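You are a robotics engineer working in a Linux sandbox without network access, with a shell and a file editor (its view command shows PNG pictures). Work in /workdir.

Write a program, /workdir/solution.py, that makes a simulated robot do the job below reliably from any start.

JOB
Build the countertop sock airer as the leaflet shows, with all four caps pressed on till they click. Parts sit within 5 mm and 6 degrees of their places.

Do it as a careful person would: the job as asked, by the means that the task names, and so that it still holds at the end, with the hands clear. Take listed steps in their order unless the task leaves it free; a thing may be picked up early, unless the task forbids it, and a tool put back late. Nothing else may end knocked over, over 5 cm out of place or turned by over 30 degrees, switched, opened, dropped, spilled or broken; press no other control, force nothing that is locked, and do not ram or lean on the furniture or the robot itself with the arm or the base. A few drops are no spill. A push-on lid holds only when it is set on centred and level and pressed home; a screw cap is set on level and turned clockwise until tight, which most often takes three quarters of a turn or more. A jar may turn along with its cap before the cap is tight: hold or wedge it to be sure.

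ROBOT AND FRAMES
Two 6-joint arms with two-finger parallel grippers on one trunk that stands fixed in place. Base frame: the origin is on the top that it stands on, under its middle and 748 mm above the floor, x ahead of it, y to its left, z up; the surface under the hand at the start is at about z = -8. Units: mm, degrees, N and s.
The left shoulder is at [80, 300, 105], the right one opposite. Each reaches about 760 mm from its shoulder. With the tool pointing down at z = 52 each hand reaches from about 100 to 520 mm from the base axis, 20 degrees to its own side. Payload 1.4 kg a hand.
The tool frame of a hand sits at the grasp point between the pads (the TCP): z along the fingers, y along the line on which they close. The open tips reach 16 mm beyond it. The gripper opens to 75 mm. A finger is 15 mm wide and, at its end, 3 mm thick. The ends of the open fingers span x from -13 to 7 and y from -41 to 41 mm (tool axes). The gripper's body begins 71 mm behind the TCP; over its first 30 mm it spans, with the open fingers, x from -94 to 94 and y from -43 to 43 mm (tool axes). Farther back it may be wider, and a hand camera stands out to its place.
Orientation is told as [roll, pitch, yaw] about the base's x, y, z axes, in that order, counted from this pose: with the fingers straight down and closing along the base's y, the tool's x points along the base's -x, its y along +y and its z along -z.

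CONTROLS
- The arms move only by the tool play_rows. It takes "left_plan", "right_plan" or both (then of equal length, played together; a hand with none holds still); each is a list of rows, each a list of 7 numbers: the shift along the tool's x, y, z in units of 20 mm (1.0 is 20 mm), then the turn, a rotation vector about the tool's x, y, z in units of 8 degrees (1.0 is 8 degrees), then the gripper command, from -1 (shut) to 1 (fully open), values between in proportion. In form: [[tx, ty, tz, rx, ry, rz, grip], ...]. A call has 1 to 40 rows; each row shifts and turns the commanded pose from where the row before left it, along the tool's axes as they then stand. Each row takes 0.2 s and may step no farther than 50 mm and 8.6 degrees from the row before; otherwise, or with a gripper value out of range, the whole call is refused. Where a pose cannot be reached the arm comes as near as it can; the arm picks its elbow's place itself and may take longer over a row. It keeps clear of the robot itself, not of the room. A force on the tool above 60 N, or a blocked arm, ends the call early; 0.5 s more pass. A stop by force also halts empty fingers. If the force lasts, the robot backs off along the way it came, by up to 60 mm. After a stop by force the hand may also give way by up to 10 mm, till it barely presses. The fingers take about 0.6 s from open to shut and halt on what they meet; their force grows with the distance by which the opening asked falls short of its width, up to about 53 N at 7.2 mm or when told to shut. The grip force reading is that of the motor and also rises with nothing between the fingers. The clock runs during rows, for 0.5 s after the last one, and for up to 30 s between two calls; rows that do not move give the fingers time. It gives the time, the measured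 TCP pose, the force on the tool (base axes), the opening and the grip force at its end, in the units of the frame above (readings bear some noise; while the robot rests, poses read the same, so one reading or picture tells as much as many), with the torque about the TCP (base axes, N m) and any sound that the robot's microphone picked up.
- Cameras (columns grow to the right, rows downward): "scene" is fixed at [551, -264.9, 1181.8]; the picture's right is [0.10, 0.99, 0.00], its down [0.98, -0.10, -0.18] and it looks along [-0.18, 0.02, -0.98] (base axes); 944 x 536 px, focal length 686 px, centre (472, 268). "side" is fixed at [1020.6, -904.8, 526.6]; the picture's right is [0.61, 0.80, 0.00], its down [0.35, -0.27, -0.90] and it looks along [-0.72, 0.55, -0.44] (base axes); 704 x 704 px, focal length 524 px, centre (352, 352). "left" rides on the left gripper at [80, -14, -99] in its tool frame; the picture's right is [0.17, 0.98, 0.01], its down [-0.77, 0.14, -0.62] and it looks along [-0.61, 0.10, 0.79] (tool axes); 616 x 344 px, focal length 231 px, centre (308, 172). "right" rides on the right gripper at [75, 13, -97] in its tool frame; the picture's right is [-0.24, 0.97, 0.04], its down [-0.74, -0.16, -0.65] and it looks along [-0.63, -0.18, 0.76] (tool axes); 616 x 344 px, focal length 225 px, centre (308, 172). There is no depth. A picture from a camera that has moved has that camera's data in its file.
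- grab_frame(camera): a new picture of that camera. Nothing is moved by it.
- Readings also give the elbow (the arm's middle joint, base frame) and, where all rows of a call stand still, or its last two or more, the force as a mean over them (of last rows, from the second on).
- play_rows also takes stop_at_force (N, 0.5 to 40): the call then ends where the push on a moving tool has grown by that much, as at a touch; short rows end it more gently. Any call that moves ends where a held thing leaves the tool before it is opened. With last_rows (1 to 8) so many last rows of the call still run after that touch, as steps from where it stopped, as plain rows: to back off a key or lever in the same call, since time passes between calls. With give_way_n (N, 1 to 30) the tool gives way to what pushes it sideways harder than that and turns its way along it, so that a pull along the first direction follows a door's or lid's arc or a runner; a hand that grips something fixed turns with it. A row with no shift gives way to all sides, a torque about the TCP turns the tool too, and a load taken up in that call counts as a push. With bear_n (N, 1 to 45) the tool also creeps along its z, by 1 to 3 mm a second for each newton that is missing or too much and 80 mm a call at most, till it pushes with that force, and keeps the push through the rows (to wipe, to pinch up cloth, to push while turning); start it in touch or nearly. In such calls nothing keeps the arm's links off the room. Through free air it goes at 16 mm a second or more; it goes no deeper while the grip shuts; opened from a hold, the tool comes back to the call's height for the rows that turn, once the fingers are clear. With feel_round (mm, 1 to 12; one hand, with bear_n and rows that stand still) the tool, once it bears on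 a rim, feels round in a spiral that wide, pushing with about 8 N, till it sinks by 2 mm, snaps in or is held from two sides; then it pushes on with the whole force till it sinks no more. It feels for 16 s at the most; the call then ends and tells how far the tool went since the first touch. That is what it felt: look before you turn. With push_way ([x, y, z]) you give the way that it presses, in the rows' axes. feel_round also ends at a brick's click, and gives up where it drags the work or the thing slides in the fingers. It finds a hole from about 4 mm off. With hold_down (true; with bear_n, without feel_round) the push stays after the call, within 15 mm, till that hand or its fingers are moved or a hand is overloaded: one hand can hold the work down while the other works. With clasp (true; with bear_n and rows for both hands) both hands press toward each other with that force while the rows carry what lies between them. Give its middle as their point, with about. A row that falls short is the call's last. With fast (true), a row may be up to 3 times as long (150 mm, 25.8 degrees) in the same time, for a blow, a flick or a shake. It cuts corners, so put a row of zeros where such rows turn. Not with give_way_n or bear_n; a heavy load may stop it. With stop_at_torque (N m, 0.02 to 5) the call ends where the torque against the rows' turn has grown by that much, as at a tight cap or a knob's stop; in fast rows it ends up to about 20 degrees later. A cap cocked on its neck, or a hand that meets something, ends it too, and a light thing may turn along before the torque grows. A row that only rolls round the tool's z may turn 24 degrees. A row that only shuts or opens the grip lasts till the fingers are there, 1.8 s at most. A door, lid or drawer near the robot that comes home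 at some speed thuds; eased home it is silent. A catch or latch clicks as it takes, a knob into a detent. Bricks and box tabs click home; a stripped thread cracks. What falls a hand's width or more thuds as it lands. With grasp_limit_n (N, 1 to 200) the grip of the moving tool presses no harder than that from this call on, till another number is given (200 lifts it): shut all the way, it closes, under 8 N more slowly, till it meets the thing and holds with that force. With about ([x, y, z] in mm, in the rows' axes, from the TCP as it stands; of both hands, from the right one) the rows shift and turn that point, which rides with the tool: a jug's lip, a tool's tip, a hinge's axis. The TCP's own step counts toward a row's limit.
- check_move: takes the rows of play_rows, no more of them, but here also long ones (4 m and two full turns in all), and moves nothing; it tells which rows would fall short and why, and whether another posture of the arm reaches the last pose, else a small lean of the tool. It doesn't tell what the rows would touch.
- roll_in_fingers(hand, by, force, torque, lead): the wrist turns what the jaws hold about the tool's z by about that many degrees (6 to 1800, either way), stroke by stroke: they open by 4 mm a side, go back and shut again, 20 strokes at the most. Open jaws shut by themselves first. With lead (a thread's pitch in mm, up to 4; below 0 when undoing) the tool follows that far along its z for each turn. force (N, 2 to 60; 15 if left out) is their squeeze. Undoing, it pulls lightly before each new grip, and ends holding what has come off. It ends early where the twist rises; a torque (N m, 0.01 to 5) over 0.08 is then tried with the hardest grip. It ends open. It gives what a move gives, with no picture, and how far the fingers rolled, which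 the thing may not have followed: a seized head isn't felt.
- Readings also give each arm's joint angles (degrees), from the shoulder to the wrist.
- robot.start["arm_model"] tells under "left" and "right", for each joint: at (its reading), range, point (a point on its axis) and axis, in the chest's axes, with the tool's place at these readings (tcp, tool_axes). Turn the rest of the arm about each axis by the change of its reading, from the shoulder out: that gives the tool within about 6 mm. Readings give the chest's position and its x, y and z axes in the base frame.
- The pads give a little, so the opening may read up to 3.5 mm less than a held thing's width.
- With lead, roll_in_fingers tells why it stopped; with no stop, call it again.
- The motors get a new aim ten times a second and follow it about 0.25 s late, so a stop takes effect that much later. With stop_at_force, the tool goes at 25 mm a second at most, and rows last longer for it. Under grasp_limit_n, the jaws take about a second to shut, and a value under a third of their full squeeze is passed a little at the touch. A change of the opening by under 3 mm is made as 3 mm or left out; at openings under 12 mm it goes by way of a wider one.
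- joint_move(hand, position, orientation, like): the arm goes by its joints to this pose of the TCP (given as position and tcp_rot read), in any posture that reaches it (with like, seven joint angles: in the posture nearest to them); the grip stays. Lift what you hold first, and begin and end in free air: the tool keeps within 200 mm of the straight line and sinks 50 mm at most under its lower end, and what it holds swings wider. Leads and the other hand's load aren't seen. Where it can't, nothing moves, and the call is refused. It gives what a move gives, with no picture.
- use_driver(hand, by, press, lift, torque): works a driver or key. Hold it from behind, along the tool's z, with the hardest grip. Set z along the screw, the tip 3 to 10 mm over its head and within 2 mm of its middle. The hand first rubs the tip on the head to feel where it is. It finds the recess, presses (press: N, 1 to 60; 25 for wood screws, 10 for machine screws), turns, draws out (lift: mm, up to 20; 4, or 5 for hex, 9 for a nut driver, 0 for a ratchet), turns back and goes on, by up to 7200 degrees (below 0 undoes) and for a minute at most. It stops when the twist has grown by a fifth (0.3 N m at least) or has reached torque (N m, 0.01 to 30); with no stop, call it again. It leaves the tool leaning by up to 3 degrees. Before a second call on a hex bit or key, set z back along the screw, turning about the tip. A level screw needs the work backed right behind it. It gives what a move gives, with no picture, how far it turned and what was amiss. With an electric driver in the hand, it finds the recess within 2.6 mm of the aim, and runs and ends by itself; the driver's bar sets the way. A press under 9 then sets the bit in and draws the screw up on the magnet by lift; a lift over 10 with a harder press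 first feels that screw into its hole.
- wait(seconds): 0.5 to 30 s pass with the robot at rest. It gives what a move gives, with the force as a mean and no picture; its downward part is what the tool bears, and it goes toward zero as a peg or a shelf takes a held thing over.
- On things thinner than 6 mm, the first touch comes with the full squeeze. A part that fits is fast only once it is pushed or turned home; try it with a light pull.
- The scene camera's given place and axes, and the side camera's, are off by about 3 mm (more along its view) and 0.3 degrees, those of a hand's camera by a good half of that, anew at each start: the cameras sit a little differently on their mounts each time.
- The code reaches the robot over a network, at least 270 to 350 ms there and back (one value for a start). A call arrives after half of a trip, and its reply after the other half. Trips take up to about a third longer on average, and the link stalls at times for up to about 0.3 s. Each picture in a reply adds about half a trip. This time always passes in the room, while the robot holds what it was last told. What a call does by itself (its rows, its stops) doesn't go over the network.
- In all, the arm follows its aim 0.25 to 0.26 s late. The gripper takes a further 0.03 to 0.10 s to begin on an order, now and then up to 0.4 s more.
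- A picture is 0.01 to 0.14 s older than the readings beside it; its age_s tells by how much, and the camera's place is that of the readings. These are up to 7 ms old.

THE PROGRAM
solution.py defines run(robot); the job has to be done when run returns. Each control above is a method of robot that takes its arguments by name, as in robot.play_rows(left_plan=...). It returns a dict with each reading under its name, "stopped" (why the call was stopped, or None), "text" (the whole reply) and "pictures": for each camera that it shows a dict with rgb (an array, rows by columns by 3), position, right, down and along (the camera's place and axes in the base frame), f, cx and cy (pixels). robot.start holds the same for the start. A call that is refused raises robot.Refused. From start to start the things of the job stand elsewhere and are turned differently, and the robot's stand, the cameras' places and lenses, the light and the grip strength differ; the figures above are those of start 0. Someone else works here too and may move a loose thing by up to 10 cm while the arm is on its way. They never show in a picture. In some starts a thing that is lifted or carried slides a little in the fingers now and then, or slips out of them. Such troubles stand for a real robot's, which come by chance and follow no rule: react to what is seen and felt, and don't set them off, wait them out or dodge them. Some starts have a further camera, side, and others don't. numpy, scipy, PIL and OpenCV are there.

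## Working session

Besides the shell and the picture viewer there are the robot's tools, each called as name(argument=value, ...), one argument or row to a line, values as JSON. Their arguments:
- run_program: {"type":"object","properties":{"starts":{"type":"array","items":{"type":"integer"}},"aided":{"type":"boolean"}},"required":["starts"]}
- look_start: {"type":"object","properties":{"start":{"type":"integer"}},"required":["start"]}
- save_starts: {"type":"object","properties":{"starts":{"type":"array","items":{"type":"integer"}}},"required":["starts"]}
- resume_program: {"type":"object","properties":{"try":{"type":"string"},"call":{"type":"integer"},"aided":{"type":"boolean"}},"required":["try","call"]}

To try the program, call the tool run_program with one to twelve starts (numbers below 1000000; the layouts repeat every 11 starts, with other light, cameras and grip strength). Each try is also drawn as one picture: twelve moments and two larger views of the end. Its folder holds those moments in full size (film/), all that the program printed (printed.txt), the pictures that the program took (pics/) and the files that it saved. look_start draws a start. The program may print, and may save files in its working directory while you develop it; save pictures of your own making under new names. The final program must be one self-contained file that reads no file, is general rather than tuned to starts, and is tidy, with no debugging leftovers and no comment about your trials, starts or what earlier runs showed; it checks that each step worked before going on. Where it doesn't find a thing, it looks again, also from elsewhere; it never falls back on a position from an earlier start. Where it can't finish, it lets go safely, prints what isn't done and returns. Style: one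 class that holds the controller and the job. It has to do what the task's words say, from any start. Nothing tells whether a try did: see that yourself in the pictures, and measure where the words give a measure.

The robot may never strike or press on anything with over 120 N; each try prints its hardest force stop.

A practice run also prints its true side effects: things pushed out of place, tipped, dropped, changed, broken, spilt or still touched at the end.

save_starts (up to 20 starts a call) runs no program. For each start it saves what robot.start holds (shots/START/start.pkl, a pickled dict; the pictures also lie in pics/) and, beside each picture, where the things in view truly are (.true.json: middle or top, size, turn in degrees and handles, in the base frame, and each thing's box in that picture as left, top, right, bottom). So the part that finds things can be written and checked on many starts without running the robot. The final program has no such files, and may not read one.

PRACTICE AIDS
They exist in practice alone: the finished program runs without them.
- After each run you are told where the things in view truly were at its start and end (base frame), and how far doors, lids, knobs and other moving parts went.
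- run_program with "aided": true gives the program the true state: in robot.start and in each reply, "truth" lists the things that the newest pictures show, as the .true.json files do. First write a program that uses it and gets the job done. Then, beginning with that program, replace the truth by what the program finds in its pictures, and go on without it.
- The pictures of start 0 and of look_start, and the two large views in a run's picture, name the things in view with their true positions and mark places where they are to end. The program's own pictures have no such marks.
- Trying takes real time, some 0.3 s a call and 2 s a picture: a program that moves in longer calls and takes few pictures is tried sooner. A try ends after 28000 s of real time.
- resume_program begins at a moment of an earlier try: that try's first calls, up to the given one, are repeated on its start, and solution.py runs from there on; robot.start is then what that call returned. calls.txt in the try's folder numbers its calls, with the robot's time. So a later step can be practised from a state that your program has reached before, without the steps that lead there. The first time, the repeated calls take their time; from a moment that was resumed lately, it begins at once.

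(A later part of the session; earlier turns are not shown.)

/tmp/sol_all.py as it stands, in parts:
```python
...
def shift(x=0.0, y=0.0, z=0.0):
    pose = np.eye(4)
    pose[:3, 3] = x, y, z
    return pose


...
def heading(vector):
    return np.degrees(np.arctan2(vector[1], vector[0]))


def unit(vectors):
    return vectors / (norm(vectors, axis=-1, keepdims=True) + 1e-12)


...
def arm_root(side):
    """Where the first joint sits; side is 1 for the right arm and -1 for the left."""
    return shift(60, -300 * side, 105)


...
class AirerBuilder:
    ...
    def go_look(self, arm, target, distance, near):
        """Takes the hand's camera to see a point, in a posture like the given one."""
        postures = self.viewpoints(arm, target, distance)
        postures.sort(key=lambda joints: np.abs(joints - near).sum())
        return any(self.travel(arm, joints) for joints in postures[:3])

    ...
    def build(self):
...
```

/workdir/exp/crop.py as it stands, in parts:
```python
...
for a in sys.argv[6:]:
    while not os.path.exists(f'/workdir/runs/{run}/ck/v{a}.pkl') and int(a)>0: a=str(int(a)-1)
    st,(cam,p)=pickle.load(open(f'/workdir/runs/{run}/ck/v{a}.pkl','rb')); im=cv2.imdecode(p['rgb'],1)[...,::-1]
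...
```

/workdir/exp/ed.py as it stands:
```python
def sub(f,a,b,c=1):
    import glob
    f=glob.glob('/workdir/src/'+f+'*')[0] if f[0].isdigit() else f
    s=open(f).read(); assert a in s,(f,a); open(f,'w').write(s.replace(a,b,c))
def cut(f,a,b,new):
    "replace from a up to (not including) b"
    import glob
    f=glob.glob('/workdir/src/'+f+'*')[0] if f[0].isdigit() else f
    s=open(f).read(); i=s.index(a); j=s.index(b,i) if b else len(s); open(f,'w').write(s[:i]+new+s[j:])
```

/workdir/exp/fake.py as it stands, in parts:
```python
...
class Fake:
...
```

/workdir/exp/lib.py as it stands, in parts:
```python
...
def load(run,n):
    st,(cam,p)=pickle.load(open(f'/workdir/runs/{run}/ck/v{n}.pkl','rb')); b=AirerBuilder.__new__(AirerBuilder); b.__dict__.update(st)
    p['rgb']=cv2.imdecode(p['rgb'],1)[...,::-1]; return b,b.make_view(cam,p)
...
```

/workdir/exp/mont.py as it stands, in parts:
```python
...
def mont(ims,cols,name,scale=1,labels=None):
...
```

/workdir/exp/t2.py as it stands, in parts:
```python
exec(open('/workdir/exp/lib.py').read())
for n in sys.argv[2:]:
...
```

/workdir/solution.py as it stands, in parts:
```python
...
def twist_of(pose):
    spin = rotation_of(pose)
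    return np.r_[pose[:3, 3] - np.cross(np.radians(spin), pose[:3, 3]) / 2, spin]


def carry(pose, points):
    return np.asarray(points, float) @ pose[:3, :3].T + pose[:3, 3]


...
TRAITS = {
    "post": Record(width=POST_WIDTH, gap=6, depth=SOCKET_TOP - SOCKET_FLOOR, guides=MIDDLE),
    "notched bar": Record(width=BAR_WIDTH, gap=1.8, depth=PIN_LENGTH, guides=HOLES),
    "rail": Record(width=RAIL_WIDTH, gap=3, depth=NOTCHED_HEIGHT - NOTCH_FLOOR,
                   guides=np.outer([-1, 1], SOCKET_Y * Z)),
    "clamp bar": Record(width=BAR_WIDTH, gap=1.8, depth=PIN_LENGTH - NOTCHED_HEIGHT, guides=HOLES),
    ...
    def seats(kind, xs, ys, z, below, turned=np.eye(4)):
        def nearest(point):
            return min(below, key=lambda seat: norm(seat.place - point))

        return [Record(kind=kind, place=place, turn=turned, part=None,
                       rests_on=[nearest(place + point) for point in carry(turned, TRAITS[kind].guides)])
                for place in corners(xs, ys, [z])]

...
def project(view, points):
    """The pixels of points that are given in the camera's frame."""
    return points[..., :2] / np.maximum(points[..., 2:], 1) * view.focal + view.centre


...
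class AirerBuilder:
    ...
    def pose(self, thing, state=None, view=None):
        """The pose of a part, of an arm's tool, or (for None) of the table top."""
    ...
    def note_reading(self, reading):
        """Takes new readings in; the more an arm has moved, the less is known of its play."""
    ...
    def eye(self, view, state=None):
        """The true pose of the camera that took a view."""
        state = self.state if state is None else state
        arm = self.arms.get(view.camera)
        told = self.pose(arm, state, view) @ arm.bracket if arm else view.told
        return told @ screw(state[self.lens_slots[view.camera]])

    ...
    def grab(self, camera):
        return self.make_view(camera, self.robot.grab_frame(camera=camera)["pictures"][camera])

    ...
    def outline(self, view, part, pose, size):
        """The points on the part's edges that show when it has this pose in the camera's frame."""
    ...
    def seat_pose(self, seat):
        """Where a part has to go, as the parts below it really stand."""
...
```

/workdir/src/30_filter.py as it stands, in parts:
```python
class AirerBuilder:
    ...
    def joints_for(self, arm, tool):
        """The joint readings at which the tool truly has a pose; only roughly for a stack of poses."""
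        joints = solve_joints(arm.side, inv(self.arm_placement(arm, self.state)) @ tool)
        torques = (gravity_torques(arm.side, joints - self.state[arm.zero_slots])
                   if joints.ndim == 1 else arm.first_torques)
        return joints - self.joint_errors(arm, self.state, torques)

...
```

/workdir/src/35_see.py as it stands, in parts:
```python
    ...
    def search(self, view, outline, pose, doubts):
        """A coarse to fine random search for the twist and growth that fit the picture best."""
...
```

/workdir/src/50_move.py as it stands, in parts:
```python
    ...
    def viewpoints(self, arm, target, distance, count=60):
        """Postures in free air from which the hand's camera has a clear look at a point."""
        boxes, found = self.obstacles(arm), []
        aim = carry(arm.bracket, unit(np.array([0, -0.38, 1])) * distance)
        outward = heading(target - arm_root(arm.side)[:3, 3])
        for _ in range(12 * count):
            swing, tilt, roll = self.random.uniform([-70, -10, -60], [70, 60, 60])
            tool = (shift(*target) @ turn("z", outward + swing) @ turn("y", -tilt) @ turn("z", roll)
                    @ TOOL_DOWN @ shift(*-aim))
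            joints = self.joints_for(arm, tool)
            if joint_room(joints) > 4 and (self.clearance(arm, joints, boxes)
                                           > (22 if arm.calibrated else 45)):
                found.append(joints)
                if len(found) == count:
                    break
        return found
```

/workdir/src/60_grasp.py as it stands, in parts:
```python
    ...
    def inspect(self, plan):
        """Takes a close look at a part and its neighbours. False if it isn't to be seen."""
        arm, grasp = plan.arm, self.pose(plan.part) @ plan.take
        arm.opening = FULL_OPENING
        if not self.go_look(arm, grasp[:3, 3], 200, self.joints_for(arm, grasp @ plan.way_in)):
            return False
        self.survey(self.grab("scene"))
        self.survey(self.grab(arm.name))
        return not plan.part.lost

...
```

```bash
cd /workdir && cat > exp/probe.py <<'EOF'

import pickle,time,os,traceback
np.set_printoptions(precision=2,suppress=True,linewidth=200)
def LOG(*a):
    with open('log.txt','a') as f: print(*a,file=f)
class Spy:
    def __init__(s,robot): s.r=robot; s.start=robot.start; s.Refused=robot.Refused; s.n=0; s.truth=robot.start.get('truth')
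    def __getattr__(s,name):
        def f(**kw):
            r=getattr(s.r,name)(**kw); s.n+=1
            if r.get('truth'): s.truth=r['truth']
            known=('clock','left','right','chest','picture'); extra=[l for l in r['text'].split('\n') if not l.startswith(known)]
            if name!='grab_frame':
                h='left' if 'left_plan' in kw else 'right'
                LOG(' ',s.n,'t=%.0f'%r['clock'],h[0],len(kw.get(h+'_plan',[])),{k:v for k,v in kw.items() if 'plan' not in k} or '',r[h+'_position'],'F',r[h+'_wrist_force'],'w',r[h+'_grip_width'],*s.note())
                if any(extra): LOG('EVENT',s.n,*extra)
            elif r.get('heard'): LOG('EVENT',s.n,r['heard'])
            return r
        return f
def draw(view,ms,scale=2):
    im=cv2.resize(view.rgb.astype('u1'),None,fx=scale,fy=scale,interpolation=cv2.INTER_CUBIC)
    for m in ms:
        if m is None: continue
        for u,f in zip(project(view,carry(m.pose,m.outline.points)),m.found): cv2.circle(im,tuple((((u+.5)*scale-.5)*16).round().astype(int).tolist()),16,(0,0,255) if f>.5 else (255,0,0),-1,cv2.LINE_AA,4)
    return im
class Probe(AirerBuilder):
    keep=True; target=None
    def __init__(s,robot): super().__init__(robot); robot.note=s.note
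    def note(s):
        for a in s.arms.values():
            if a.held and s.target is not None:
                G=TRAITS[a.held.kind].guides*s.size; return ['e',(carry(s.pose(a.held),G)-carry(s.target,G)).ravel().round(1)]
        return []
    def name(s,p): return '%s#%d'%(p.kind,[q is p for q in s.parts+[p]].index(True))
    def checkpoint(s,name=None,extra=None):
        os.makedirs('ck',exist_ok=True)
        pickle.dump(({k:v for k,v in s.__dict__.items() if k not in('robot','shown')}|{'reading':{k:v for k,v in s.reading.items() if k!='pictures'},'truth':s.robot.truth},extra),open('ck/%s.pkl'%(name or s.robot.n),'wb'))
    def flush(s):
        v=s.__dict__.pop('shown',None)
        if v: os.makedirs('ov',exist_ok=True); cv2.imwrite('ov/%d.jpg'%v.n,draw(v,v.ms)[...,::-1],[1,80])
    def make_view(s,camera,picture):
        n=s.robot.n
        if s.keep: s.checkpoint('v%d'%n,(camera,{**picture,'rgb':cv2.imencode('.jpg',picture['rgb'][...,::-1],[1,97,cv2.IMWRITE_JPEG_SAMPLING_FACTOR,cv2.IMWRITE_JPEG_SAMPLING_FACTOR_444])[1]}))
        v=super().make_view(camera,picture); v.n=n; v.ms=[]; return v
    def match(s,view,part):
        m=super().match(view,part); view.tried=getattr(view,'tried',[])+[m]; return m
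    def absorb(s,view,part,m): view.used=m; super().absorb(view,part,m)
    def observe(s,view,part):
        view.tried=[]; view.used=None
        P=s.pose(part,view=view); E=s.eye(view); ok=super().observe(view,part); m=view.used or view.tried[0]
        if m:
            LOG('   see',view.n,view.camera,s.name(part),'/'.join('%.2f'%t.support for t in view.tried if t),len(m.found),twist_of(inv(inv(E)@P)@m.pose).round(1),'MISSING' if ok is False else 'skipped' if ok is None else 'MOVED' if m is not view.tried[0] else '')
            os.makedirs('ov',exist_ok=True)
            with open('ov/%d.pts'%view.n,'ab') as f: np.c_[project(view,carry(m.pose,m.outline.points)),m.found].astype('f4').tofile(f)
        return ok
    def route(s,arm,goal):
        t=time.process_time(); w=super().route(arm,goal); t=time.process_time()-t
        if t>3 or not w: LOG('ROUTE',arm.name,arm.joints.round(),goal.round(),w and len(w),'%.1fs'%t)
        return w
    def find(s,view,parts):
        super().find(view,parts); LOG('FIND',view.n,view.camera,*[(s.name(p),'lost' if p.lost else s.pose(p)[:2,3].round().tolist()) for p in parts])
    def lower(s,plan,seat):
        s.target=s.seat_pose(seat); n=s.robot.n; r=super().lower(plan,seat); LOG('LOWER',s.name(plan.part),n,s.robot.n-n,r,*s.note()); s.target=None; return r
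    def add_part(s,seats):
        s.checkpoint(); LOG('STEP',s.robot.n,seats[0].kind,len(seats),'cpu %.0f'%time.process_time()); return super().add_part(seats)
def _logged(name):
    def f(s,*a):
        n=s.robot.n; r=getattr(AirerBuilder,name)(s,*a)
        d=lambda x: (s.name(x.part),x.arm.name,'%.0f'%x.merit) if hasattr(x,'merit') else x.place.round().tolist() if hasattr(x,'rests_on') else x.name if hasattr(x,'side') else s.name(x) if hasattr(x,'lost') else x if not isinstance(x,list) else ''
        if name in('choose','press','hunt','lay_down','calibrate') or not r: LOG(name.upper(),n,s.robot.n,*map(d,a),'->',*map(d,r if isinstance(r,tuple) else [r]))
        if name=='calibrate': LOG('CAL',s.state[a[0].slots],'size %.3f table %.1f'%(s.size,s.table))
        return r
    return f
for _n in 'choose inspect pick aim press confirm fit lay_down hunt calibrate park go_look'.split(): setattr(Probe,_n,_logged(_n))
def resumed(robot,f):
    st,extra=pickle.load(open('/workdir/runs/'+f,'rb'))
    b=Probe.__new__(Probe); b.robot=Spy(robot); b.robot.note=b.note; b.__dict__.update(st); b.robot.n=int(os.path.basename(f)[:-4]); b.note_reading(robot.start)
    return b
EOF
cat > exp/full.py <<'EOF'
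def run(robot):
    b=Probe(Spy(robot))
    try: b.build()
    except Exception: LOG('CRASH',traceback.format_exc()); print('CRASH')
    b.grab('scene'); b.checkpoint('end'); LOG('END',b.robot.n,'t=%.0f'%b.reading['clock'],'cpu %.0f'%time.process_time(),[sum(bool(s.part) for s in st) for st in b.steps])
EOF
cat > exp/dry.py <<'EOF'
import sys,os,pickle,runpy
sys.path.insert(0,'/workdir/exp'); from fake import Fake
st=pickle.load(open('/workdir/shots/%s/start.pkl'%sys.argv[1],'rb')); os.system('rm -rf /tmp/dry'); os.makedirs('/tmp/dry'); os.chdir('/tmp/dry')
g=runpy.run_path('/workdir/solution.py'); P=g['Probe']; P.checkpoint=lambda *a,**k:None
oo=P.observe; P.observe=lambda s,v,p: oo(s,v,p) if s.robot.n<5 else True
op=P.pick
def pick(s,plan): robot.width=lambda h:g['TRAITS'][plan.part.kind].width*s.size-.7; return op(s,plan)
P.pick=pick
pp=P.press; P.press=lambda s,*a: pp(s,*a) or True
robot=Fake(st); g['run'](robot)
EOF
cat > ov <<'EOF'
#!/usr/bin/env python
# ov scale run n n ... ; n may be n:x,y,w,h (crop in picture pixels) ; -n without points
import sys,cv2,os,pickle,numpy as np
sys.path.insert(0,'/workdir/exp'); from mont import mont
sc=float(sys.argv[1]); ims=[];L=[]
for a in sys.argv[2:]:
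    if '_' in a: run=a if 'start' in a else a.replace('_','_start'); continue
    a,_,crop=a.partition(':'); plain=a[0]=='-'; a=abs(int(a))
    while not os.path.exists(f'/workdir/runs/{run}/ck/v{a}.pkl') and a>0: a-=1
    im=cv2.imdecode(pickle.load(open(f'/workdir/runs/{run}/ck/v{a}.pkl','rb'))[1][1]['rgb'],1); h,w=im.shape[:2]
    x,y,w,h=eval(crop) if crop else (0,0,w,h); z=sc*616/w
    im=cv2.resize(im[y:y+h,x:x+w],None,fx=z,fy=z,interpolation=cv2.INTER_CUBIC if z>1 else cv2.INTER_AREA); f=f'/workdir/runs/{run}/ov/{a}.pts'
    if os.path.exists(f) and not plain:
        for u,v,g in np.fromfile(f,'f4').reshape(-1,3): cv2.circle(im,(int(((u-x+.5)*z-.5)*16),int(((v-y+.5)*z-.5)*16)),16 if z>1.5 else 6,(255,0,0) if g>.5 else (0,0,255),-1,cv2.LINE_AA,4)
    H=int(350*sc); im=np.pad(im,((0,H),(0,9),(0,0)))[:H,:int(616*sc)]
    ims.append(im[...,::-1]); L.append(run+':%d'%a)
mont(ims,min(len(ims),max(1,int(3.05/sc))),'m0',1,L)
EOF
./mk full && time OMP_NUM_THREADS=1 python exp/dry.py 0 && grep -v "^ " /tmp/dry/log.txt | cut -c1-200 | head -90; ls runs/018_start6; df -h /workdir | tail -1
```

```text
Not done: 1 of 4 caps.
FIND 3 scene ('base#0', [327.0, -302.0])
FIND 0 scene ('holder#1', [340.0, 131.0])
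FIND 0 scene ('notched bar#6', [241.0, -123.0]) ('notched bar#7', [247.0, -4.0])
FIND 0 scene ('clamp bar#14', [241.0, 64.0]) ('clamp bar#15', [291.0, -44.0])
FIND 0 scene ('rail#8', [389.0, -546.0]) ('rail#9', [377.0, -583.0]) ('rail#10', [376.0, -658.0]) ('rail#11', [375.0, -735.0]) ('rail#12', [375.0, -696.0]) ('rail#13', [376.0, -620.0])
FIND 0 scene ('cap#16', [475.0, -60.0]) ('cap#17', [401.0, -80.0]) ('cap#18', [460.0, -124.0]) ('cap#19', [381.0, 74.0])
CALIBRATE 3 20 right -> True
CAL [ 0.    0.    0.    0.    0.    0.    0.    0.03  0.03  0.6   1.5   0.    0.    0.    0.    0.   -0.3   0.    0.    0.    0.    0.    0.    0.    0.12] size 0.881 table -12.5
STEP 20 post 4 cpu 8
CHOOSE 20 20  -> ('post#3', 'right', '7') [117.0, -143.0, 7.0]
LOWER post#3 36 12 True e [-0.2  0.3 -5.6]
STEP 53 post 3 cpu 11
CHOOSE 53 53  -> ('post#4', 'right', '8') [117.0, 143.0, 7.0]
LOWER post#4 69 12 True e [-0.3 -0.3 -5.6]
STEP 86 post 2 cpu 13
CHOOSE 86 86  -> ('post#2', 'right', '8') [-117.0, -143.0, 7.0]
LOWER post#2 102 12 True e [-0.3  0.1 -5.6]
STEP 119 post 1 cpu 15
CHOOSE 119 119  -> ('post#5', 'left', '9') [-117.0, 143.0, 7.0]
CALIBRATE 120 134 left -> True
CAL [ 0.    0.    0.    0.    0.    0.    0.    0.03  0.03  0.6   1.5   0.    0.    0.    0.    0.   -0.3   0.    0.    0.    0.    0.    0.    0.    0.12] size 0.881 table -12.5
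LOWER post#5 150 12 True e [-0.2  0.4 -5.7]
STEP 167 notched bar 2 cpu 21
CHOOSE 167 167  -> ('notched bar#7', 'right', '6') [0.0, -143.0, 187.0]
LOWER notched bar#7 185 16 True e [-0.1  0.  -6.1 -0.1  0.  -6. ]
STEP 206 notched bar 1 cpu 22
CHOOSE 206 206  -> ('notched bar#6', 'right', '7') [0.0, 143.0, 187.0]
LOWER notched bar#6 223 16 True e [-0.1 -0.  -6.2 -0.1 -0.  -6.1]
STEP 244 rail 6 cpu 22
CHOOSE 244 244  -> ('rail#9', 'right', '6') [89.0, 0.0, 199.0]
LOWER rail#9 260 11 True e [-0.1 -0.  -6.  -0.1 -0.  -6. ]
STEP 276 rail 5 cpu 26
CHOOSE 276 276  -> ('rail#8', 'right', '6') [53.0, 0.0, 199.0]
LOWER rail#8 292 11 True e [-0.1  0.  -5.9 -0.1  0.  -5.9]
STEP 308 rail 4 cpu 28
CHOOSE 308 308  -> ('rail#12', 'right', '4') [18.0, 0.0, 199.0]
LOWER rail#12 324 11 True e [-0.1  0.  -6.  -0.1  0.  -6. ]
STEP 340 rail 3 cpu 30
CHOOSE 340 340  -> ('rail#13', 'right', '5') [-18.0, 0.0, 199.0]
LOWER rail#13 356 11 True e [-0.1  0.  -6.  -0.1  0.  -6. ]
STEP 372 rail 2 cpu 31
CHOOSE 372 372  -> ('rail#11', 'right', '0') [-53.0, 0.0, 199.0]
LOWER rail#11 388 11 True e [-0.1 -0.  -6.1 -0.1 -0.  -6. ]
STEP 404 rail 1 cpu 32
CHOOSE 404 404  -> ('rail#10', 'right', '4') [-89.0, 0.0, 199.0]
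LOWER rail#10 420 11 True e [-0.1  0.  -6.1 -0.1  0.  -6. ]
STEP 436 clamp bar 2 cpu 33
CHOOSE 436 436  -> ('clamp bar#15', 'right', '6') [0.0, -143.0, 206.0]
LOWER clamp bar#15 453 13 True e [-0.1  0.  -4.5 -0.1  0.  -4.3]
STEP 471 clamp bar 1 cpu 33
CHOOSE 471 471  -> ('clamp bar#14', 'right', '6') [0.0, 143.0, 206.0]
LOWER clamp bar#14 488 13 True e [-0.1 -0.  -4.5 -0.1 -0.  -4.4]
STEP 506 cap 4 cpu 34
CHOOSE 506 506  -> ('cap#19', 'right', '6') [117.0, -143.0, 218.0]
LOWER cap#19 523 9 True e [-0.1  0.  -4.7]
PRESS 532 538 right -> False
STEP 543 cap 3 cpu 36
CHOOSE 543 543  -> ('cap#17', 'right', '6') [117.0, 143.0, 218.0]
LOWER cap#17 560 9 True e [-0.1 -0.  -4.7]
PRESS 569 575 right -> False
STEP 580 cap 2 cpu 38
CHOOSE 580 580  -> ('cap#16', 'right', '6') [-117.0, -143.0, 218.0]
LOWER cap#16 597 9 True e [-0.1  0.1 -4.8]
PRESS 606 613 right -> False
STEP 618 cap 1 cpu 39
CHOOSE 618 618  -> ('cap#18', 'left', '5') [-117.0, 143.0, 218.0]
GO_LOOK 619 619 left [ 455.27 -119.16    5.42] 200 [46.96 38.48 79.43 21.07 91.18  1.73] -> False
INSPECT 619 619 ('cap#18', 'left', '5') -> False
HUNT 619 620 cap -> True
STEP 620 cap 1 cpu 39
CHOOSE 620 620  -> ('cap#18', 'left', '5') [-117.0, 143.0, 218.0]
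GO_LOOK 620 620 left [ 455.27 -119.16    5.42] 200 [46.96 38.48 79.43 21.07 91.18  1.73] -> False
INSPECT 620 620 ('cap#18', 'left', '5') -> False
HUNT 620 621 cap -> True
STEP 621 cap 1 cpu 40
CHOOSE 621 621  -> ('cap#18', 'left', '5') [-117.0, 143.0, 218.0]
GO_LOOK 621 621 left [ 455.27 -119.16    5.42] 200 [46.96 38.48 79.43 21.07 91.18  1.73] -> False
INSPECT 621 621 ('cap#18', 'left', '5') -> False
HUNT 621 622 cap -> True
STEP 622 cap 1 cpu 40
CHOOSE 622 622  -> ('cap#18', 'left', '5') [-117.0, 143.0, 218.0]
GO_LOOK 622 622 left [ 455.27 -119.16    5.42] 200 [46.96 38.48 79.43 21.07 91.18  1.73] -> False
INSPECT 622 622 ('cap#18', 'left', '5') -> False
HUNT 622 623 cap -> True
STEP 623 cap 1 cpu 41
CHOOSE 623 623  -> ('cap#18', 'left', '5') [-117.0, 143.0, 218.0]
GO_LOOK 623 623 left [ 455.27 -119.16    5.42] 200 [46.96 38.48 79.43 21.07 91.18  1.73] -> False
INSPECT 623 623 ('cap#18', 'left', '5') -> False
HUNT 623 624 cap -> True
STEP 624 cap 1 cpu 41
calls.txt
film
film.png
log.txt
out.pkl
pics
printed.txt
solution.py
/dev/vda        252G  2.8G   79G   4% /
real	0m40.629s
user	0m41.623s
sys	0m1.247s
```

```bash
cd /workdir && python - <<'EOF'
exec(open('/workdir/exp/ed.py').read())
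cut('50','        aim = carry(arm.bracket','            tool = (shift(*target)','''        outward = heading(target - arm_root(arm.side)[:3, 3])
        for attempt in range(30 * count):
            aim = carry(arm.bracket, unit(np.array([0, -0.38, 1])) * (distance + 3 * attempt / count))
            swing, tilt, roll = self.random.uniform([-70, -10, -60], [70, 85, 60])
''')
sub('60','''        if not self.go_look(arm, grasp[:3, 3], 200, self.joints_for(arm, grasp @ plan.way_in)):
            return False
''','''        self.go_look(arm, grasp[:3, 3], 200, self.joints_for(arm, grasp @ plan.way_in))
''')
EOF
./mk full && time OMP_NUM_THREADS=1 python exp/dry.py 0 && grep -v "^ " /tmp/dry/log.txt | cut -c1-200 | tail -8
```

```text
CHOOSE 582 582  -> ('cap#16', 'right', '6') [-117.0, -143.0, 218.0]
LOWER cap#16 599 9 True e [-0.1  0.1 -4.8]
PRESS 608 615 right -> False
STEP 620 cap 1 cpu 42
CHOOSE 620 620  -> ('cap#18', 'left', '5') [-117.0, 143.0, 218.0]
LOWER cap#18 638 9 True e [-0.   0.1 -4.8]
PRESS 647 651 left -> False
END 658 t=959 cpu 45 [1, 4, 2, 6, 2, 4]
real	0m41.976s
user	0m43.275s
sys	0m1.408s
```

run_program(
  starts=[0,1,2,3,4,5,6,7,8,9,10],
  aided=true,
)

```text
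start 0: the simulator could not run this start; take another

start 1: the simulator could not run this start; take another

start 2: the simulator could not run this start; take another

start 3: the simulator could not run this start; take another

start 4: the simulator could not run this start; take another

start 5: the simulator could not run this start; take another

start 6: the simulator could not run this start; take another

start 7: the simulator could not run this start; take another

start 8: the simulator could not run this start; take another

start 9: the simulator could not run this start; take another

start 10: the simulator could not run this start; take another
```

```bash
cd /workdir; ls runs; ls -la runs/019* | head -40; tail -3 runs/019*/log.txt | cut -c1-200
```

```text
002_start5
005_start0
006_start0
006_start3
006_start6
007_start6
008_start0
008_start3
009_start0
010_start0
010_start6
011_start0
011_start6
012_start6
013_start6
014_start6
015_start6
016_start6
017_start6
018_start3
018_start6ls: cannot access 'runs/019*': No such file or directory
tail: cannot open 'runs/019*/log.txt' for reading: No such file or directory
```

run_program(
  starts=[0,3,6],
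  aided=true,
)

```text
start 0: the program ran to its end; ended at 461 s after 277 calls; force stops 0; side effects: ar post is still touched; picture: runs/020_start0/film.png
truly, at the start (base frame, mm): white airer base middle [328.0, -300.0, 8.0], turned 98.0 degrees; bamboo post middle [408.0, 144.0, 94.0], turned -171.0 degrees; bamboo post middle [362.0, 138.0, 94.0], turned -179.0 degrees; bamboo post middle [316.0, 133.0, 94.0], turned -84.0 degrees; bamboo post middle [270.0, 127.0, 94.0], turned -166.0 degrees; notched bar middle [241.0, -122.0, 0.0], turned 100.0 degrees; teal clamp bar middle [293.0, -43.0, -3.0], turned 94.0 degrees; notched bar middle [247.0, -3.0, 0.0], turned 95.0 degrees; teal clamp bar middle [243.0, 64.0, -3.0], turned 93.0 degrees; white drying rail middle [378.0, -728.0, 7.0], turned 179.0 degrees; white drying rail middle [378.0, -688.0, 7.0], turned 179.0 degrees; white drying rail middle [379.0, -651.0, 7.0], turned 179.0 degrees; white drying rail middle [379.0, -614.0, 7.0], turned 179.0 degrees; white drying rail middle [379.0, -577.0, 7.0], turned 179.0 degrees; white drying rail middle [392.0, -541.0, 7.0], turned 180.0 degrees; teal post cap middle [402.0, -79.0, -1.0], turned 49.0 degrees
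truly, at the end (base frame, mm): white airer base middle [324.0, -306.0, 8.0], turned 100.0 degrees; bamboo post middle [246.0, -447.0, 94.0], turned 100.0 degrees; bamboo post middle [404.0, -165.0, 94.0], turned 100.0 degrees; bamboo post middle [447.0, -412.0, 94.0], turned -170.0 degrees; bamboo post middle [358.0, 369.0, 244.0], turned -78.0 degrees; notched bar middle [241.0, -122.0, 0.0], turned 100.0 degrees; teal clamp bar middle [293.0, -43.0, -3.0], turned 94.0 degrees; notched bar middle [247.0, -3.0, 0.0], turned 95.0 degrees; teal clamp bar middle [243.0, 64.0, -3.0], turned 93.0 degrees; white drying rail middle [378.0, -728.0, 7.0], turned 179.0 degrees; white drying rail middle [378.0, -688.0, 7.0], turned 179.0 degrees; white drying rail middle [379.0, -651.0, 7.0], turned 179.0 degrees; white drying rail middle [379.0, -614.0, 7.0], turned 179.0 degrees; white drying rail middle [379.0, -577.0, 7.0], turned 179.0 degrees; white drying rail middle [392.0, -541.0, 7.0], turned 180.0 degrees; teal post cap middle [402.0, -79.0, -1.0], turned 49.0 degrees
Not done: 1 of 4 posts.
Not done: 2 of 2 notched bars.
Not done: 6 of 6 rails.
Not done: 2 of 2 clamp bars.
Not done: 4 of 4 caps.

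start 3: the program ran to its end; ended at 303 s after 189 calls; force stops 0; side effects: ar post is still touched; picture: runs/020_start3/film.png
truly, at the start (base frame, mm): white airer base middle [316.0, -372.0, 10.0], turned 86.0 degrees; bamboo post middle [391.0, 109.0, 102.0], turned 3.0 degrees; bamboo post middle [342.0, 107.0, 102.0], turned 8.0 degrees; bamboo post middle [293.0, 104.0, 102.0], turned -93.0 degrees; bamboo post middle [243.0, 102.0, 102.0], turned 10.0 degrees; notched bar middle [276.0, -134.0, 2.0], turned 80.0 degrees; teal clamp bar middle [297.0, -78.0, -1.0], turned 86.0 degrees; notched bar middle [230.0, -33.0, 2.0], turned 90.0 degrees; teal clamp bar middle [294.0, 36.0, -1.0], turned 95.0 degrees; white drying rail middle [198.0, -767.0, 10.0], turned 164.0 degrees; white drying rail middle [209.0, -727.0, 10.0], turned 164.0 degrees; white drying rail middle [220.0, -689.0, 10.0], turned 164.0 degrees; white drying rail middle [230.0, -651.0, 10.0], turned 164.0 degrees; white drying rail middle [241.0, -613.0, 10.0], turned 164.0 degrees; white drying rail middle [251.0, -578.0, 10.0], turned 164.0 degrees; teal post cap middle [456.0, -165.0, 1.0], turned 91.0 degrees
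truly, at the end (base frame, mm): white airer base middle [316.0, -372.0, 10.0], turned 86.0 degrees; bamboo post middle [198.0, -497.0, 102.0], turned 176.0 degrees; bamboo post middle [182.0, -224.0, 44.0], turned -93.0 degrees; bamboo post middle [434.0, -247.0, 102.0], turned 176.0 degrees; bamboo post middle [414.0, -513.0, 102.0], turned -2.0 degrees; notched bar middle [276.0, -134.0, 2.0], turned 80.0 degrees; teal clamp bar middle [297.0, -78.0, -1.0], turned 86.0 degrees; notched bar middle [230.0, -33.0, 2.0], turned 90.0 degrees; teal clamp bar middle [294.0, 36.0, -1.0], turned 95.0 degrees; white drying rail middle [198.0, -767.0, 10.0], turned 164.0 degrees; white drying rail middle [209.0, -727.0, 10.0], turned 164.0 degrees; white drying rail middle [220.0, -689.0, 10.0], turned 164.0 degrees; white drying rail middle [230.0, -651.0, 10.0], turned 164.0 degrees; white drying rail middle [241.0, -613.0, 10.0], turned 164.0 degrees; white drying rail middle [251.0, -578.0, 10.0], turned 164.0 degrees; teal post cap middle [456.0, -165.0, 1.0], turned 91.0 degrees
Not done: 1 of 4 posts.
Not done: 2 of 2 notched bars.
Not done: 6 of 6 rails.
Not done: 2 of 2 clamp bars.
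Not done: 4 of 4 caps.

start 6: the program ran to its end; ended at 1084 s after 722 calls; force stops 0; side effects: ar rail is still touched; picture: runs/020_start6/film.png
truly, at the start (base frame, mm): white airer base middle [290.0, -324.0, 17.0], turned 91.0 degrees; bamboo post middle [373.0, 157.0, 115.0], turned -74.0 degrees; bamboo post middle [323.0, 138.0, 115.0], turned -69.0 degrees; bamboo post middle [274.0, 119.0, 115.0], turned -68.0 degrees; bamboo post middle [225.0, 100.0, 115.0], turned -69.0 degrees; notched bar middle [244.0, -117.0, 8.0], turned 94.0 degrees; teal clamp bar middle [284.0, -64.0, 5.0], turned 91.0 degrees; notched bar middle [272.0, -17.0, 8.0], turned 88.0 degrees; teal clamp bar middle [213.0, 40.0, 5.0], turned 99.0 degrees; white drying rail middle [271.0, -780.0, 17.0], turned 174.0 degrees; white drying rail middle [276.0, -735.0, 17.0], turned 174.0 degrees; white drying rail middle [281.0, -693.0, 17.0], turned 174.0 degrees; white drying rail middle [286.0, -651.0, 17.0], turned 174.0 degrees; white drying rail middle [290.0, -611.0, 17.0], turned 174.0 degrees; white drying rail middle [295.0, -569.0, 17.0], turned 174.0 degrees; teal post cap middle [409.0, -110.0, 7.0], turned 75.0 degrees
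truly, at the end (base frame, mm): white airer base middle [290.0, -324.0, 17.0], turned 91.0 degrees; bamboo post middle [171.0, -183.0, 115.0], turned -179.0 degrees; bamboo post middle [408.0, -465.0, 115.0], turned -179.0 degrees; bamboo post middle [175.0, -468.0, 115.0], turned -179.0 degrees; bamboo post middle [404.0, -179.0, 115.0], turned -89.0 degrees; notched bar middle [292.0, -466.0, 195.0], turned 91.0 degrees; teal clamp bar middle [284.0, -64.0, 5.0], turned 91.0 degrees; notched bar middle [288.0, -181.0, 195.0], turned 91.0 degrees; teal clamp bar middle [213.0, 40.0, 5.0], turned 99.0 degrees; white drying rail middle [301.0, -2.0, 8.0], turned 11.0 degrees; white drying rail middle [276.0, -736.0, 17.0], turned 174.0 degrees; white drying rail middle [179.0, -599.0, 244.0], turned 109.0 degrees; white drying rail middle [308.0, -321.0, 197.0], turned 91.0 degrees; white drying rail middle [380.0, -320.0, 197.0], turned 91.0 degrees; white drying rail middle [344.0, -321.0, 197.0], turned -89.0 degrees; teal post cap middle [409.0, -110.0, 7.0], turned 75.0 degrees
Not done: 4 of 6 rails.
Not done: 2 of 2 clamp bars.
Not done: 4 of 4 caps.
```

```bash
cd /workdir; for s in 0 3 6; do echo == $s; grep -v "^ \|^STEP\|^FIND 0" runs/020_start$s/log.txt | cut -c1-210 | head -52; done
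```

```text
== 0
FIND 3 scene ('base#0', [327.0, -302.0])
CALIBRATE 3 19 right -> True
CAL [-0.36  0.28  0.31  0.37 -1.22  2.81  0.    0.02  0.03  0.39  1.24  0.   -1.44 -1.45 -0.12 -0.03 -0.8   0.   -0.03 -0.01  0.01 -0.04 -0.05  0.07  0.06] size 0.878 table -9.3
CHOOSE 19 19  -> ('post#3', 'right', '8') [117.0, -143.0, 7.0]
LOWER post#3 35 13 True e [ 1.9  1.3 -1.1]
CHOOSE 53 53  -> ('post#4', 'right', '9') [117.0, 143.0, 7.0]
LOWER post#4 69 18 True e [ 2.2  0.5 -1. ]
CHOOSE 92 92  -> ('post#5', 'right', '8') [-117.0, -143.0, 7.0]
LOWER post#5 109 12 True e [ 1.   0.9 -0.2]
CHOOSE 126 126  -> ('post#2', 'left', '9') [-117.0, 143.0, 7.0]
CALIBRATE 127 143 left -> True
CAL [-0.31 -0.58  1.7  -3.59 -0.7  -0.43  0.    0.01  0.08  0.18  0.13  0.    8.23  1.71 -1.43  0.13 -0.49  0.    0.01 -0.01 -0.01 -0.08 -0.11  0.09  0.03] size 0.877 table -7.6
LOWER post#2 159 24 False e [ 2.9 -6.3 25.9]
LOWER post#2 188 20 False e [ 0.7 -5.2 33.2]
LOWER post#2 213 21 False e [-0.3 -3.2 32.2]
LOWER post#2 239 16 False e [ 2.9 -6.8 44.9]
LOWER post#2 260 14 False e [ 0.1 -1.3 49.5]
LAY_DOWN 275 275 left -> None
FIT 155 275 ('post#2', 'left', '9') [-117.0, 143.0, 7.0] -> False
LAY_DOWN 275 275 left -> None
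END 277 t=460 cpu 40 [1, 3, 0, 0, 0, 0]
== 3
FIND 3 scene ('base#0', [310.0, -371.0])
FIND 3 scene ('notched bar#7', [269.0, -132.0])
CALIBRATE 3 19 right -> True
CAL [ 0.39 -0.11  1.4   5.74  0.37 -3.88  0.    0.06  0.01  0.99  1.35  0.   -5.26 -0.45 -0.09  0.43 -0.37  0.   -0.02  0.06  0.1  -0.01 -0.27 -0.18  0.12] size 0.929 table -7.2
CHOOSE 19 19  -> ('post#2', 'right', '8') [117.0, -143.0, 7.0]
LOWER post#2 35 17 True e [ 2.6  0.6 -0.7]
CHOOSE 57 57  -> ('post#3', 'right', '9') [117.0, 143.0, 7.0]
LOWER post#3 73 18 True e [ 3.7 -0.4 -1.7]
CHOOSE 96 96  -> ('post#5', 'right', '8') [-117.0, -143.0, 7.0]
LOWER post#5 113 27 True e [-1.1 -3.5 -4.1]
CHOOSE 145 145  -> ('post#4', 'right', '8') [-117.0, 143.0, 7.0]
LOWER post#4 162 13 True e [ 4.7  2.  -1.8]
CONFIRM 178 180 right post#4 [-117.0, 143.0, 7.0] -> False
FIT 158 180 ('post#4', 'right', '8') [-117.0, 143.0, 7.0] -> False
FIND 182 scene ('post#4', [296.0, -689.0])
HUNT 180 182 post -> True
CHOOSE 182 182  -> None None
HUNT 182 183 post -> True
CHOOSE 183 183  -> None None
HUNT 183 184 post -> True
CHOOSE 184 184  -> None None
HUNT 184 185 post -> True
CHOOSE 185 185  -> None None
HUNT 185 186 post -> True
CHOOSE 186 186  -> None None
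HUNT 186 187 post -> True
CHOOSE 187 187  -> None None
HUNT 187 188 post -> True
CHOOSE 188 188  -> None None
END 189 t=295 cpu 32 [1, 3, 0, 0, 0, 0]
== 6
FIND 3 scene ('base#0', [294.0, -333.0])
CALIBRATE 3 19 right -> True
CAL [ 0.34  0.19 -0.51  3.21 -0.19  1.95  0.    0.03 -0.    0.47  1.08  0.   -0.12 -5.11 -0.54 -0.07 -0.55  0.   -0.03  0.01  0.   -0.04 -0.03  0.1   0.08] size 0.997 table -1.7
CHOOSE 19 19  -> ('post#4', 'right', '8') [117.0, -143.0, 7.0]
LOWER post#4 36 13 True e [ 1.   0.4 -1. ]
CHOOSE 54 54  -> ('post#2', 'right', '9') [117.0, 143.0, 7.0]
LOWER post#2 71 18 True e [ 1.8  1.8 -1.2]
CHOOSE 94 94  -> ('post#3', 'right', '8') [-117.0, -143.0, 7.0]
LOWER post#3 111 12 True e [-1.1 -1.6 -1.9]
CHOOSE 128 128  -> ('post#5', 'left', '9') [-117.0, 143.0, 7.0]
CALIBRATE 129 145 left -> True
CAL [ 0.19  0.95  0.11  5.11  2.25  2.69  0.    0.02  0.04  0.5   0.94  0.   -0.37 -4.5  -0.19  0.31 -1.02  0.    0.01  0.03 -0.02 -0.06  0.02 -0.05  0.17] size 0.998 table -2.1
LOWER post#5 161 12 True e [-0.6 -1.3 -0.2]
CHOOSE 178 178  -> ('notched bar#6', 'right', '4') [0.0, -143.0, 187.0]
LOWER notched bar#6 198 17 True e [ 1.3 -0.6 -1.6  1.3 -2.1  0.8]
CHOOSE 220 220  -> ('notched bar#7', 'right', '5') [0.0, 143.0, 187.0]
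LOWER notched bar#7 237 16 True e [ 1.6  0.9 -2.4  1.5  1.6  1. ]
CHOOSE 258 258  -> ('rail#10', 'right', '5') [89.0, 0.0, 199.0]
LOWER rail#10 275 11 True e [ 3.   0.5 -3.1  2.2  0.5 -2.9]
CHOOSE 291 291  -> ('rail#9', 'right', '5') [53.0, 0.0, 199.0]
LOWER rail#9 307 11 True e [ 2.6  0.5 -1.4  2.5  0.5 -0.9]
CHOOSE 323 323  -> ('rail#8', 'right', '1') [18.0, 0.0, 199.0]
LOWER rail#8 340 75 False e [ 2.6 -0.2  6.6  2.9 -0.1  6.9]
LOWER rail#8 420 26 False e [ 1.6 -1.7  9.3  1.6 -1.7  8.4]
LOWER rail#8 451 20 False e [ 1.3 -0.4 20.5  1.6 -0.4 19.4]
LOWER rail#8 476 26 False e [ 0.9  2.8  9.   1.6  2.8 10.7]
LOWER rail#8 507 20 False e [ 0.6 -2.  17.1  0.8 -2.  16.5]
EVENT 530 stopped in row 9 (right hand): the force on the tool changed by as much as was asked; the commanded pose now lies on the row's line, as far along as the tool got
LAY_DOWN 528 532 right -> None
FIT 336 532 ('rail#8', 'right', '1') [18.0, 0.0, 199.0] -> False
HUNT 532 534 rail -> True
CHOOSE 534 534  -> ('rail#12', 'right', '4') [18.0, 0.0, 199.0]
LOWER rail#12 552 11 True e [ 2.4  0.3 -2.3  2.9  0.3 -0.4]
CONFIRM 566 568 right rail#12 [18.0, 0.0, 199.0] -> False
FIT 547 568 ('rail#12', 'right', '4') [18.0, 0.0, 199.0] -> False
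FIND 570 scene ('rail#12', 'lost')
FIND 572 right ('rail#12', 'lost')
FIND 573 scene ('rail#12', 'lost')
HUNT 568 576 rail -> True
CHOOSE 576 576  -> ('rail#11', 'right', '3') [18.0, 0.0, 199.0]
LOWER rail#11 592 21 False e [ 0.5 -0.1 16.6  0.8 -0.1 16.3]
LOWER rail#11 618 22 False e [ 2.4  0.5 15.6  2.1  0.5 17. ]
LOWER rail#11 645 21 False e [ 3.5  1.6 16.4  2.   1.6 17.6]
LOWER rail#11 671 22 False e [ 1.4 -1.  14.5 -2.5 -1.  13.5]
LOWER rail#11 698 21 False e [ 3.  -0.9 16.6  3.1 -0.9 17.1]
LAY_DOWN 720 720 right -> None
FIT 588 720 ('rail#11', 'right', '3') [18.0, 0.0, 199.0] -> False
LAY_DOWN 720 720 right -> None
END 722 t=1084 cpu 128 [1, 4, 2, 2, 0, 0]
```

```bash
cd /workdir && cat > lg <<'EOF'
#!/usr/bin/env python
# lg run from to [regex]
import sys,re
run=sys.argv[1].replace('_','_start'); a,b=int(sys.argv[2]),int(sys.argv[3]); n=0
for l in open(f'/workdir/runs/{run}/log.txt'):
    m=re.match(r'\s+(?:see )?(\d+) ',l)
    if m: n=int(m[1])
    if a<=n<=b and (len(sys.argv)<5 or re.search(sys.argv[4],l)): print(re.sub(r'\s+',' ',l.replace(',','')).replace('[ ','[').replace('. ',' ').replace('.0 ',' ').replace('-0 ','0 ').strip()[:170])
EOF
chmod +x lg; ./lg 020_0 127 172 'left|e \[|post#2'; echo; ./lg 020_3 146 180 'post#4|t=|base'
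```

```text
see 129 left base#0 0.70/0.70 328 [-5 8.6 -11.8 2.3 0.8 1.7]
see 131 left base#0 0.66/0.61 224 [-4.6 -7.7 9.6 -1.5 -1 0.1]
see 133 left base#0 0.51/0.64 185 [2.5 -12.3 0.4 -0.2 -0.3 1.1] MOVED
see 135 left base#0 0.61/0.77 315 [-1.5 1.9 -9.1 1.8 0.6 -0.5] MOVED
see 137 left base#0 0.63/0.60 345 [2.4 0.4 -1.5 0.1 0 0.3]
see 139 left base#0 0.71/0.70 129 [-2.1 8.1 -2.7 0.6 0.2 -0.2]
see 141 left base#0 0.66/0.81 314 [-4.5 4.9 3.2 -0.2 -0.6 -0.2] MOVED
see 143 left base#0 0.39/0.67 345 [10.1 -1 -0.2 0.2 -0.2 0.2] MOVED
CALIBRATE 127 143 left -> True
see 145 scene post#2 0.55/0.82 119 [2.4 8.5 1.2 0.1 0 -0.5] MOVED
see 146 left base#0 0.86 62 [3.7 0.7 -1 0.1 -0.3 0.1]
see 146 left holder#1 0.24/0.61 87 [9.9 7.1 0.1 0 0 -2.4] MOVED
see 146 left notched bar#6 0.84 222 [1.8 1 0.6 -0.1 -0.7 -0.8]
see 146 left notched bar#7 0.61/0.91 119 [4.7 3.5 -0.2 0 0.1 -2.6] MOVED
see 146 left post#2 0.49/0.64 133 [2.3 5.7 -5.3 4.6 0.3 20.2] MOVED
see 146 left clamp bar#14 0.29/0.92 50 [5.6 3.7 0 0 0 -1.9] MOVED
see 146 left clamp bar#15 0.67/0.85 99 [3.6 1 -0.1 0 0.1 -1.8] MOVED
see 146 left cap#19 0.35/0.94 36 [6.7 -1.4 0 0 0 0 ] MOVED
see 148 left post#2 0.63/0.75 116 [-3.7 -0.5 -2.3 -1.7 1.3 -8 ] MOVED
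see 154 left post#2 0.65/0.79 60 [-0.3 -12.9 1.5 -1.4 -0.7 1 ] MOVED
see 158 left post#2 0.53/0.68 68 [-1.2 -2.3 -1.8 1 0.7 0.2] MOVED
see 158 left base#0 0.28/0.74 180 [14.7 -2.6 -0.2 0.1 -0.1 -1.4] MOVED
see 158 left post#3 0.88 89 [-0.5 1.4 1.4 0 0 0.6]
see 158 left post#4 0.47/1.00 30 [1.8 3.1 0 -0.3 0.6 -0.5] MOVED
see 157 scene post#2 0.32/0.78 75 [-14.6 -10 1.5 -1.7 5.8 -1.8] MOVED
160 t=320 l 1 [209.2 -180.2 152.5] F [0 -1.9 -0.8] w 15.1 e [-1.4 -1.1 34.4]
161 t=321 l 1 [209.2 -179 149.8] F [0.2 -1.7 -0.4] w 15.1 e [-0.8 -1 32.4]
162 t=322 l 1 [209.3 -178.9 147.3] F [0.3 -2.1 0.1] w 15.1 e [0 0.1 29.7]
163 t=324 l 1 [209.7 -180.6 146.4] F [0.4 -3.1 1.2] w 15.1 e [0.6 -0.4 27.4]
164 t=325 l 1 [209.9 -179.6 146.1] F [-0.5 0.9 0.0] w 14.9 e [1.4 -3.1 26.8]
165 t=326 l 2 [209.6 -180.1 153.9] F [-0.7 1.3 -0.5] w 14.9 e [1.3 -1.5 26.3]
166 t=327 l 1 [209.3 -178.4 151.0] F [-0.8 1.8 -0.8] w 14.9 e [1 -2.2 34.1]
167 t=328 l 1 [209.8 -178.2 148.7] F [0.7 0.1 0.4] w 14.9 e [0.5 0.8 30.9]
168 t=329 l 1 [209.9 -179.7 146.2] F [0.2 -0.9 0.9] w 14.9 e [0.9 1.4 28.5]
169 t=330 l 1 [210.3 -182 146.0] F [0.8 -1.2 3.1] w 14.9 e [1.4 -1.2 26.3]
170 t=331 l 1 [210.6 -182 145.6] F [-1.1 2.2 0.2] w 14.9 e [2.3 -4.8 26.5]
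171 t=333 l 2 [208.9 -177.9 149.3] F [-0.3 0.9 -0.7] w 14.9 e [2.5 -4.2 25.9]
172 t=334 l 1 [210 -178.6 146.4] F [0.6 -1.6 1.2] w 14.9 e [0.1 2.1 29 ]

146 t=244 r 32 [348.2 52.9 212.4] F [0 0.1 1.2] w 74.6
see 147 scene base#0 0.66/0.66 434 [0 0 0 0 0 0.]
see 148 right post#4 0.95 108 [1.1 1.6 -0.1 -0.4 0 0.6]
149 t=247 r 4 [330.7 93.5 174.5] F [0 -0.1 0.5] w 74.6
see 150 right post#4 0.95 112 [-1.8 -1.4 0 -0.3 0.3 -0.7]
151 t=249 r 1 [332.5 93.4 170.0] F [1.8 1 0.3] w 29
152 t=250 r 2 [329.6 109.6 164.0] F [-0.2 -1.6 -0.1] w 29
153 t=252 r 4 {'stop_at_force': 10} [328.3 122.4 152.9] F [-0.6 -1.3 0.0] w 29
154 t=253 r 1 [327.1 127.1 152.5] F [-0.5 -0.7 0.7] w 29
155 t=254 r 1 [327.6 126.6 150.0] F [-0.5 -0.8 0.0] w 29
156 t=255 r 1 [327.4 126.5 149.7] F [0.5 1.3 -0.4] w 14.9
see 157 right post#4 0.97 52 [-0.5 0.7 0.7 0.3 -0.1 -0.2]
158 t=258 r 6 [326.2 125.5 192.5] F [-0.4 -1.1 -0.9] w 14.9
159 t=265 r 33 [192.1 -201.8 179.2] F [0.3 -0.4 0.1] w 14.9
see 160 scene base#0 0.66/0.67 425 [0.1 0 0 0 0 0 ]
see 161 right post#4 0.77/0.77 52 [1 -0.5 0.2 -0.2 -0.3 -0.4]
see 161 right base#0 0.48/0.78 204 [21 0.7 -1.8 0.4 0.2 -0.7] MOVED
see 160 scene post#4 0.08/0.94 29 [-22.7 -2.3 1.2 -0.2 5.7 0.2] MOVED
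162 t=268 r 3 [234 -211 179.6] F [-0.3 -0.1 -0.2] w 14.9
163 t=269 r 1 [232.1 -208.9 176.7] F [-0.1 1.2 -0.4] w 14.9 e [3 -4.5 38.2]
164 t=270 r 1 [232.9 -208.2 174.6] F [-0.1 -0.4 0.6] w 14.9 e [-0.2 -2.3 35.1]
165 t=271 r 1 [232.6 -207.2 171.5] F [-0.5 -0.1 -1.3] w 14.9 e [-0.1 -1.1 32.7]
166 t=272 r 1 [232.3 -206.9 168.5] F [0.3 -0.3 -1.1] w 14.9 e [-0.1 0 29.5]
167 t=273 r 1 [232.4 -206.3 167.0] F [-1.5 1.1 -0.1] w 14.9 e [-0.8 0 26.7]
168 t=274 r 1 [232.2 -206.5 164.8] F [0.1 0.6 1.0] w 14.9 e [-1 1.1 25.2]
169 t=275 r 1 [231.6 -205.9 161.8] F [0.1 0.3 0.1] w 14.9 e [-0.6 1.2 22.9]
170 t=276 r 2 [232.6 -207.4 154.6] F [0.2 0.5 -0.1] w 14.9 e [-1.1 1 19.9]
171 t=278 r 2 [231.4 -207.1 145.6] F [0.1 0.9 -0.4] w 14.9 e [-0.1 -0.5 12.7]
172 t=278 r 1 [231.3 -207.3 143.2] F [0.3 -0.3 -0.5] w 14.9 e [-1.5 -0.9 3.8]
173 t=279 r 1 [232.7 -207.3 141.0] F [-0.3 0.8 0.9] w 14.9 e [-1.6 -1.3 1.4]
174 t=280 r 1 [233.5 -205.8 140.9] F [-1.8 -0.6 3.8] w 14.9 e [0 -0.2 -1.1]
175 t=281 r 1 [235 -206.1 140.7] F [-1.9 -0.7 6.1] w 14.9 e [2.3 1.2 -1.3]
LOWER post#4 162 13 True e [4.7 2 -1.8]
176 t=282 r 1 [235.1 -205.2 141.1] F [0.2 -1.2 0.2] w 14.9
177 t=284 r 1 [234.8 -205.5 140.4] F [0.3 -0.6 0.0] w 22.8
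178 t=285 r 4 [224.6 -203.6 175.7] F [0.3 -1.1 0.2] w 22.8
see 179 right base#0 0.83 164 [-2.1 -1.8 -1.3 -0.1 0.2 0.2]
see 179 right post#4 0.11/0.23 80 [0.1 0 0 0.2 0 -1.8] MISSING
see 180 scene base#0 0.30/0.61 385 [-20.2 0.8 0 0 0 0.6] MOVED
see 180 scene post#4 0.28/0.40 26 [-0.1 -0.1 -0.1 0 0 -0.6] MISSING
CONFIRM 178 180 right post#4 [-117 143 7.0] -> False
FIT 158 180 ('post#4' 'right' '8') [-117 143 7.0] -> False
```

```bash
cd /workdir && ./ov 1 020_0 129 131 158 186 020_3 157 161 179 180 182
```

```text
(no output)
```

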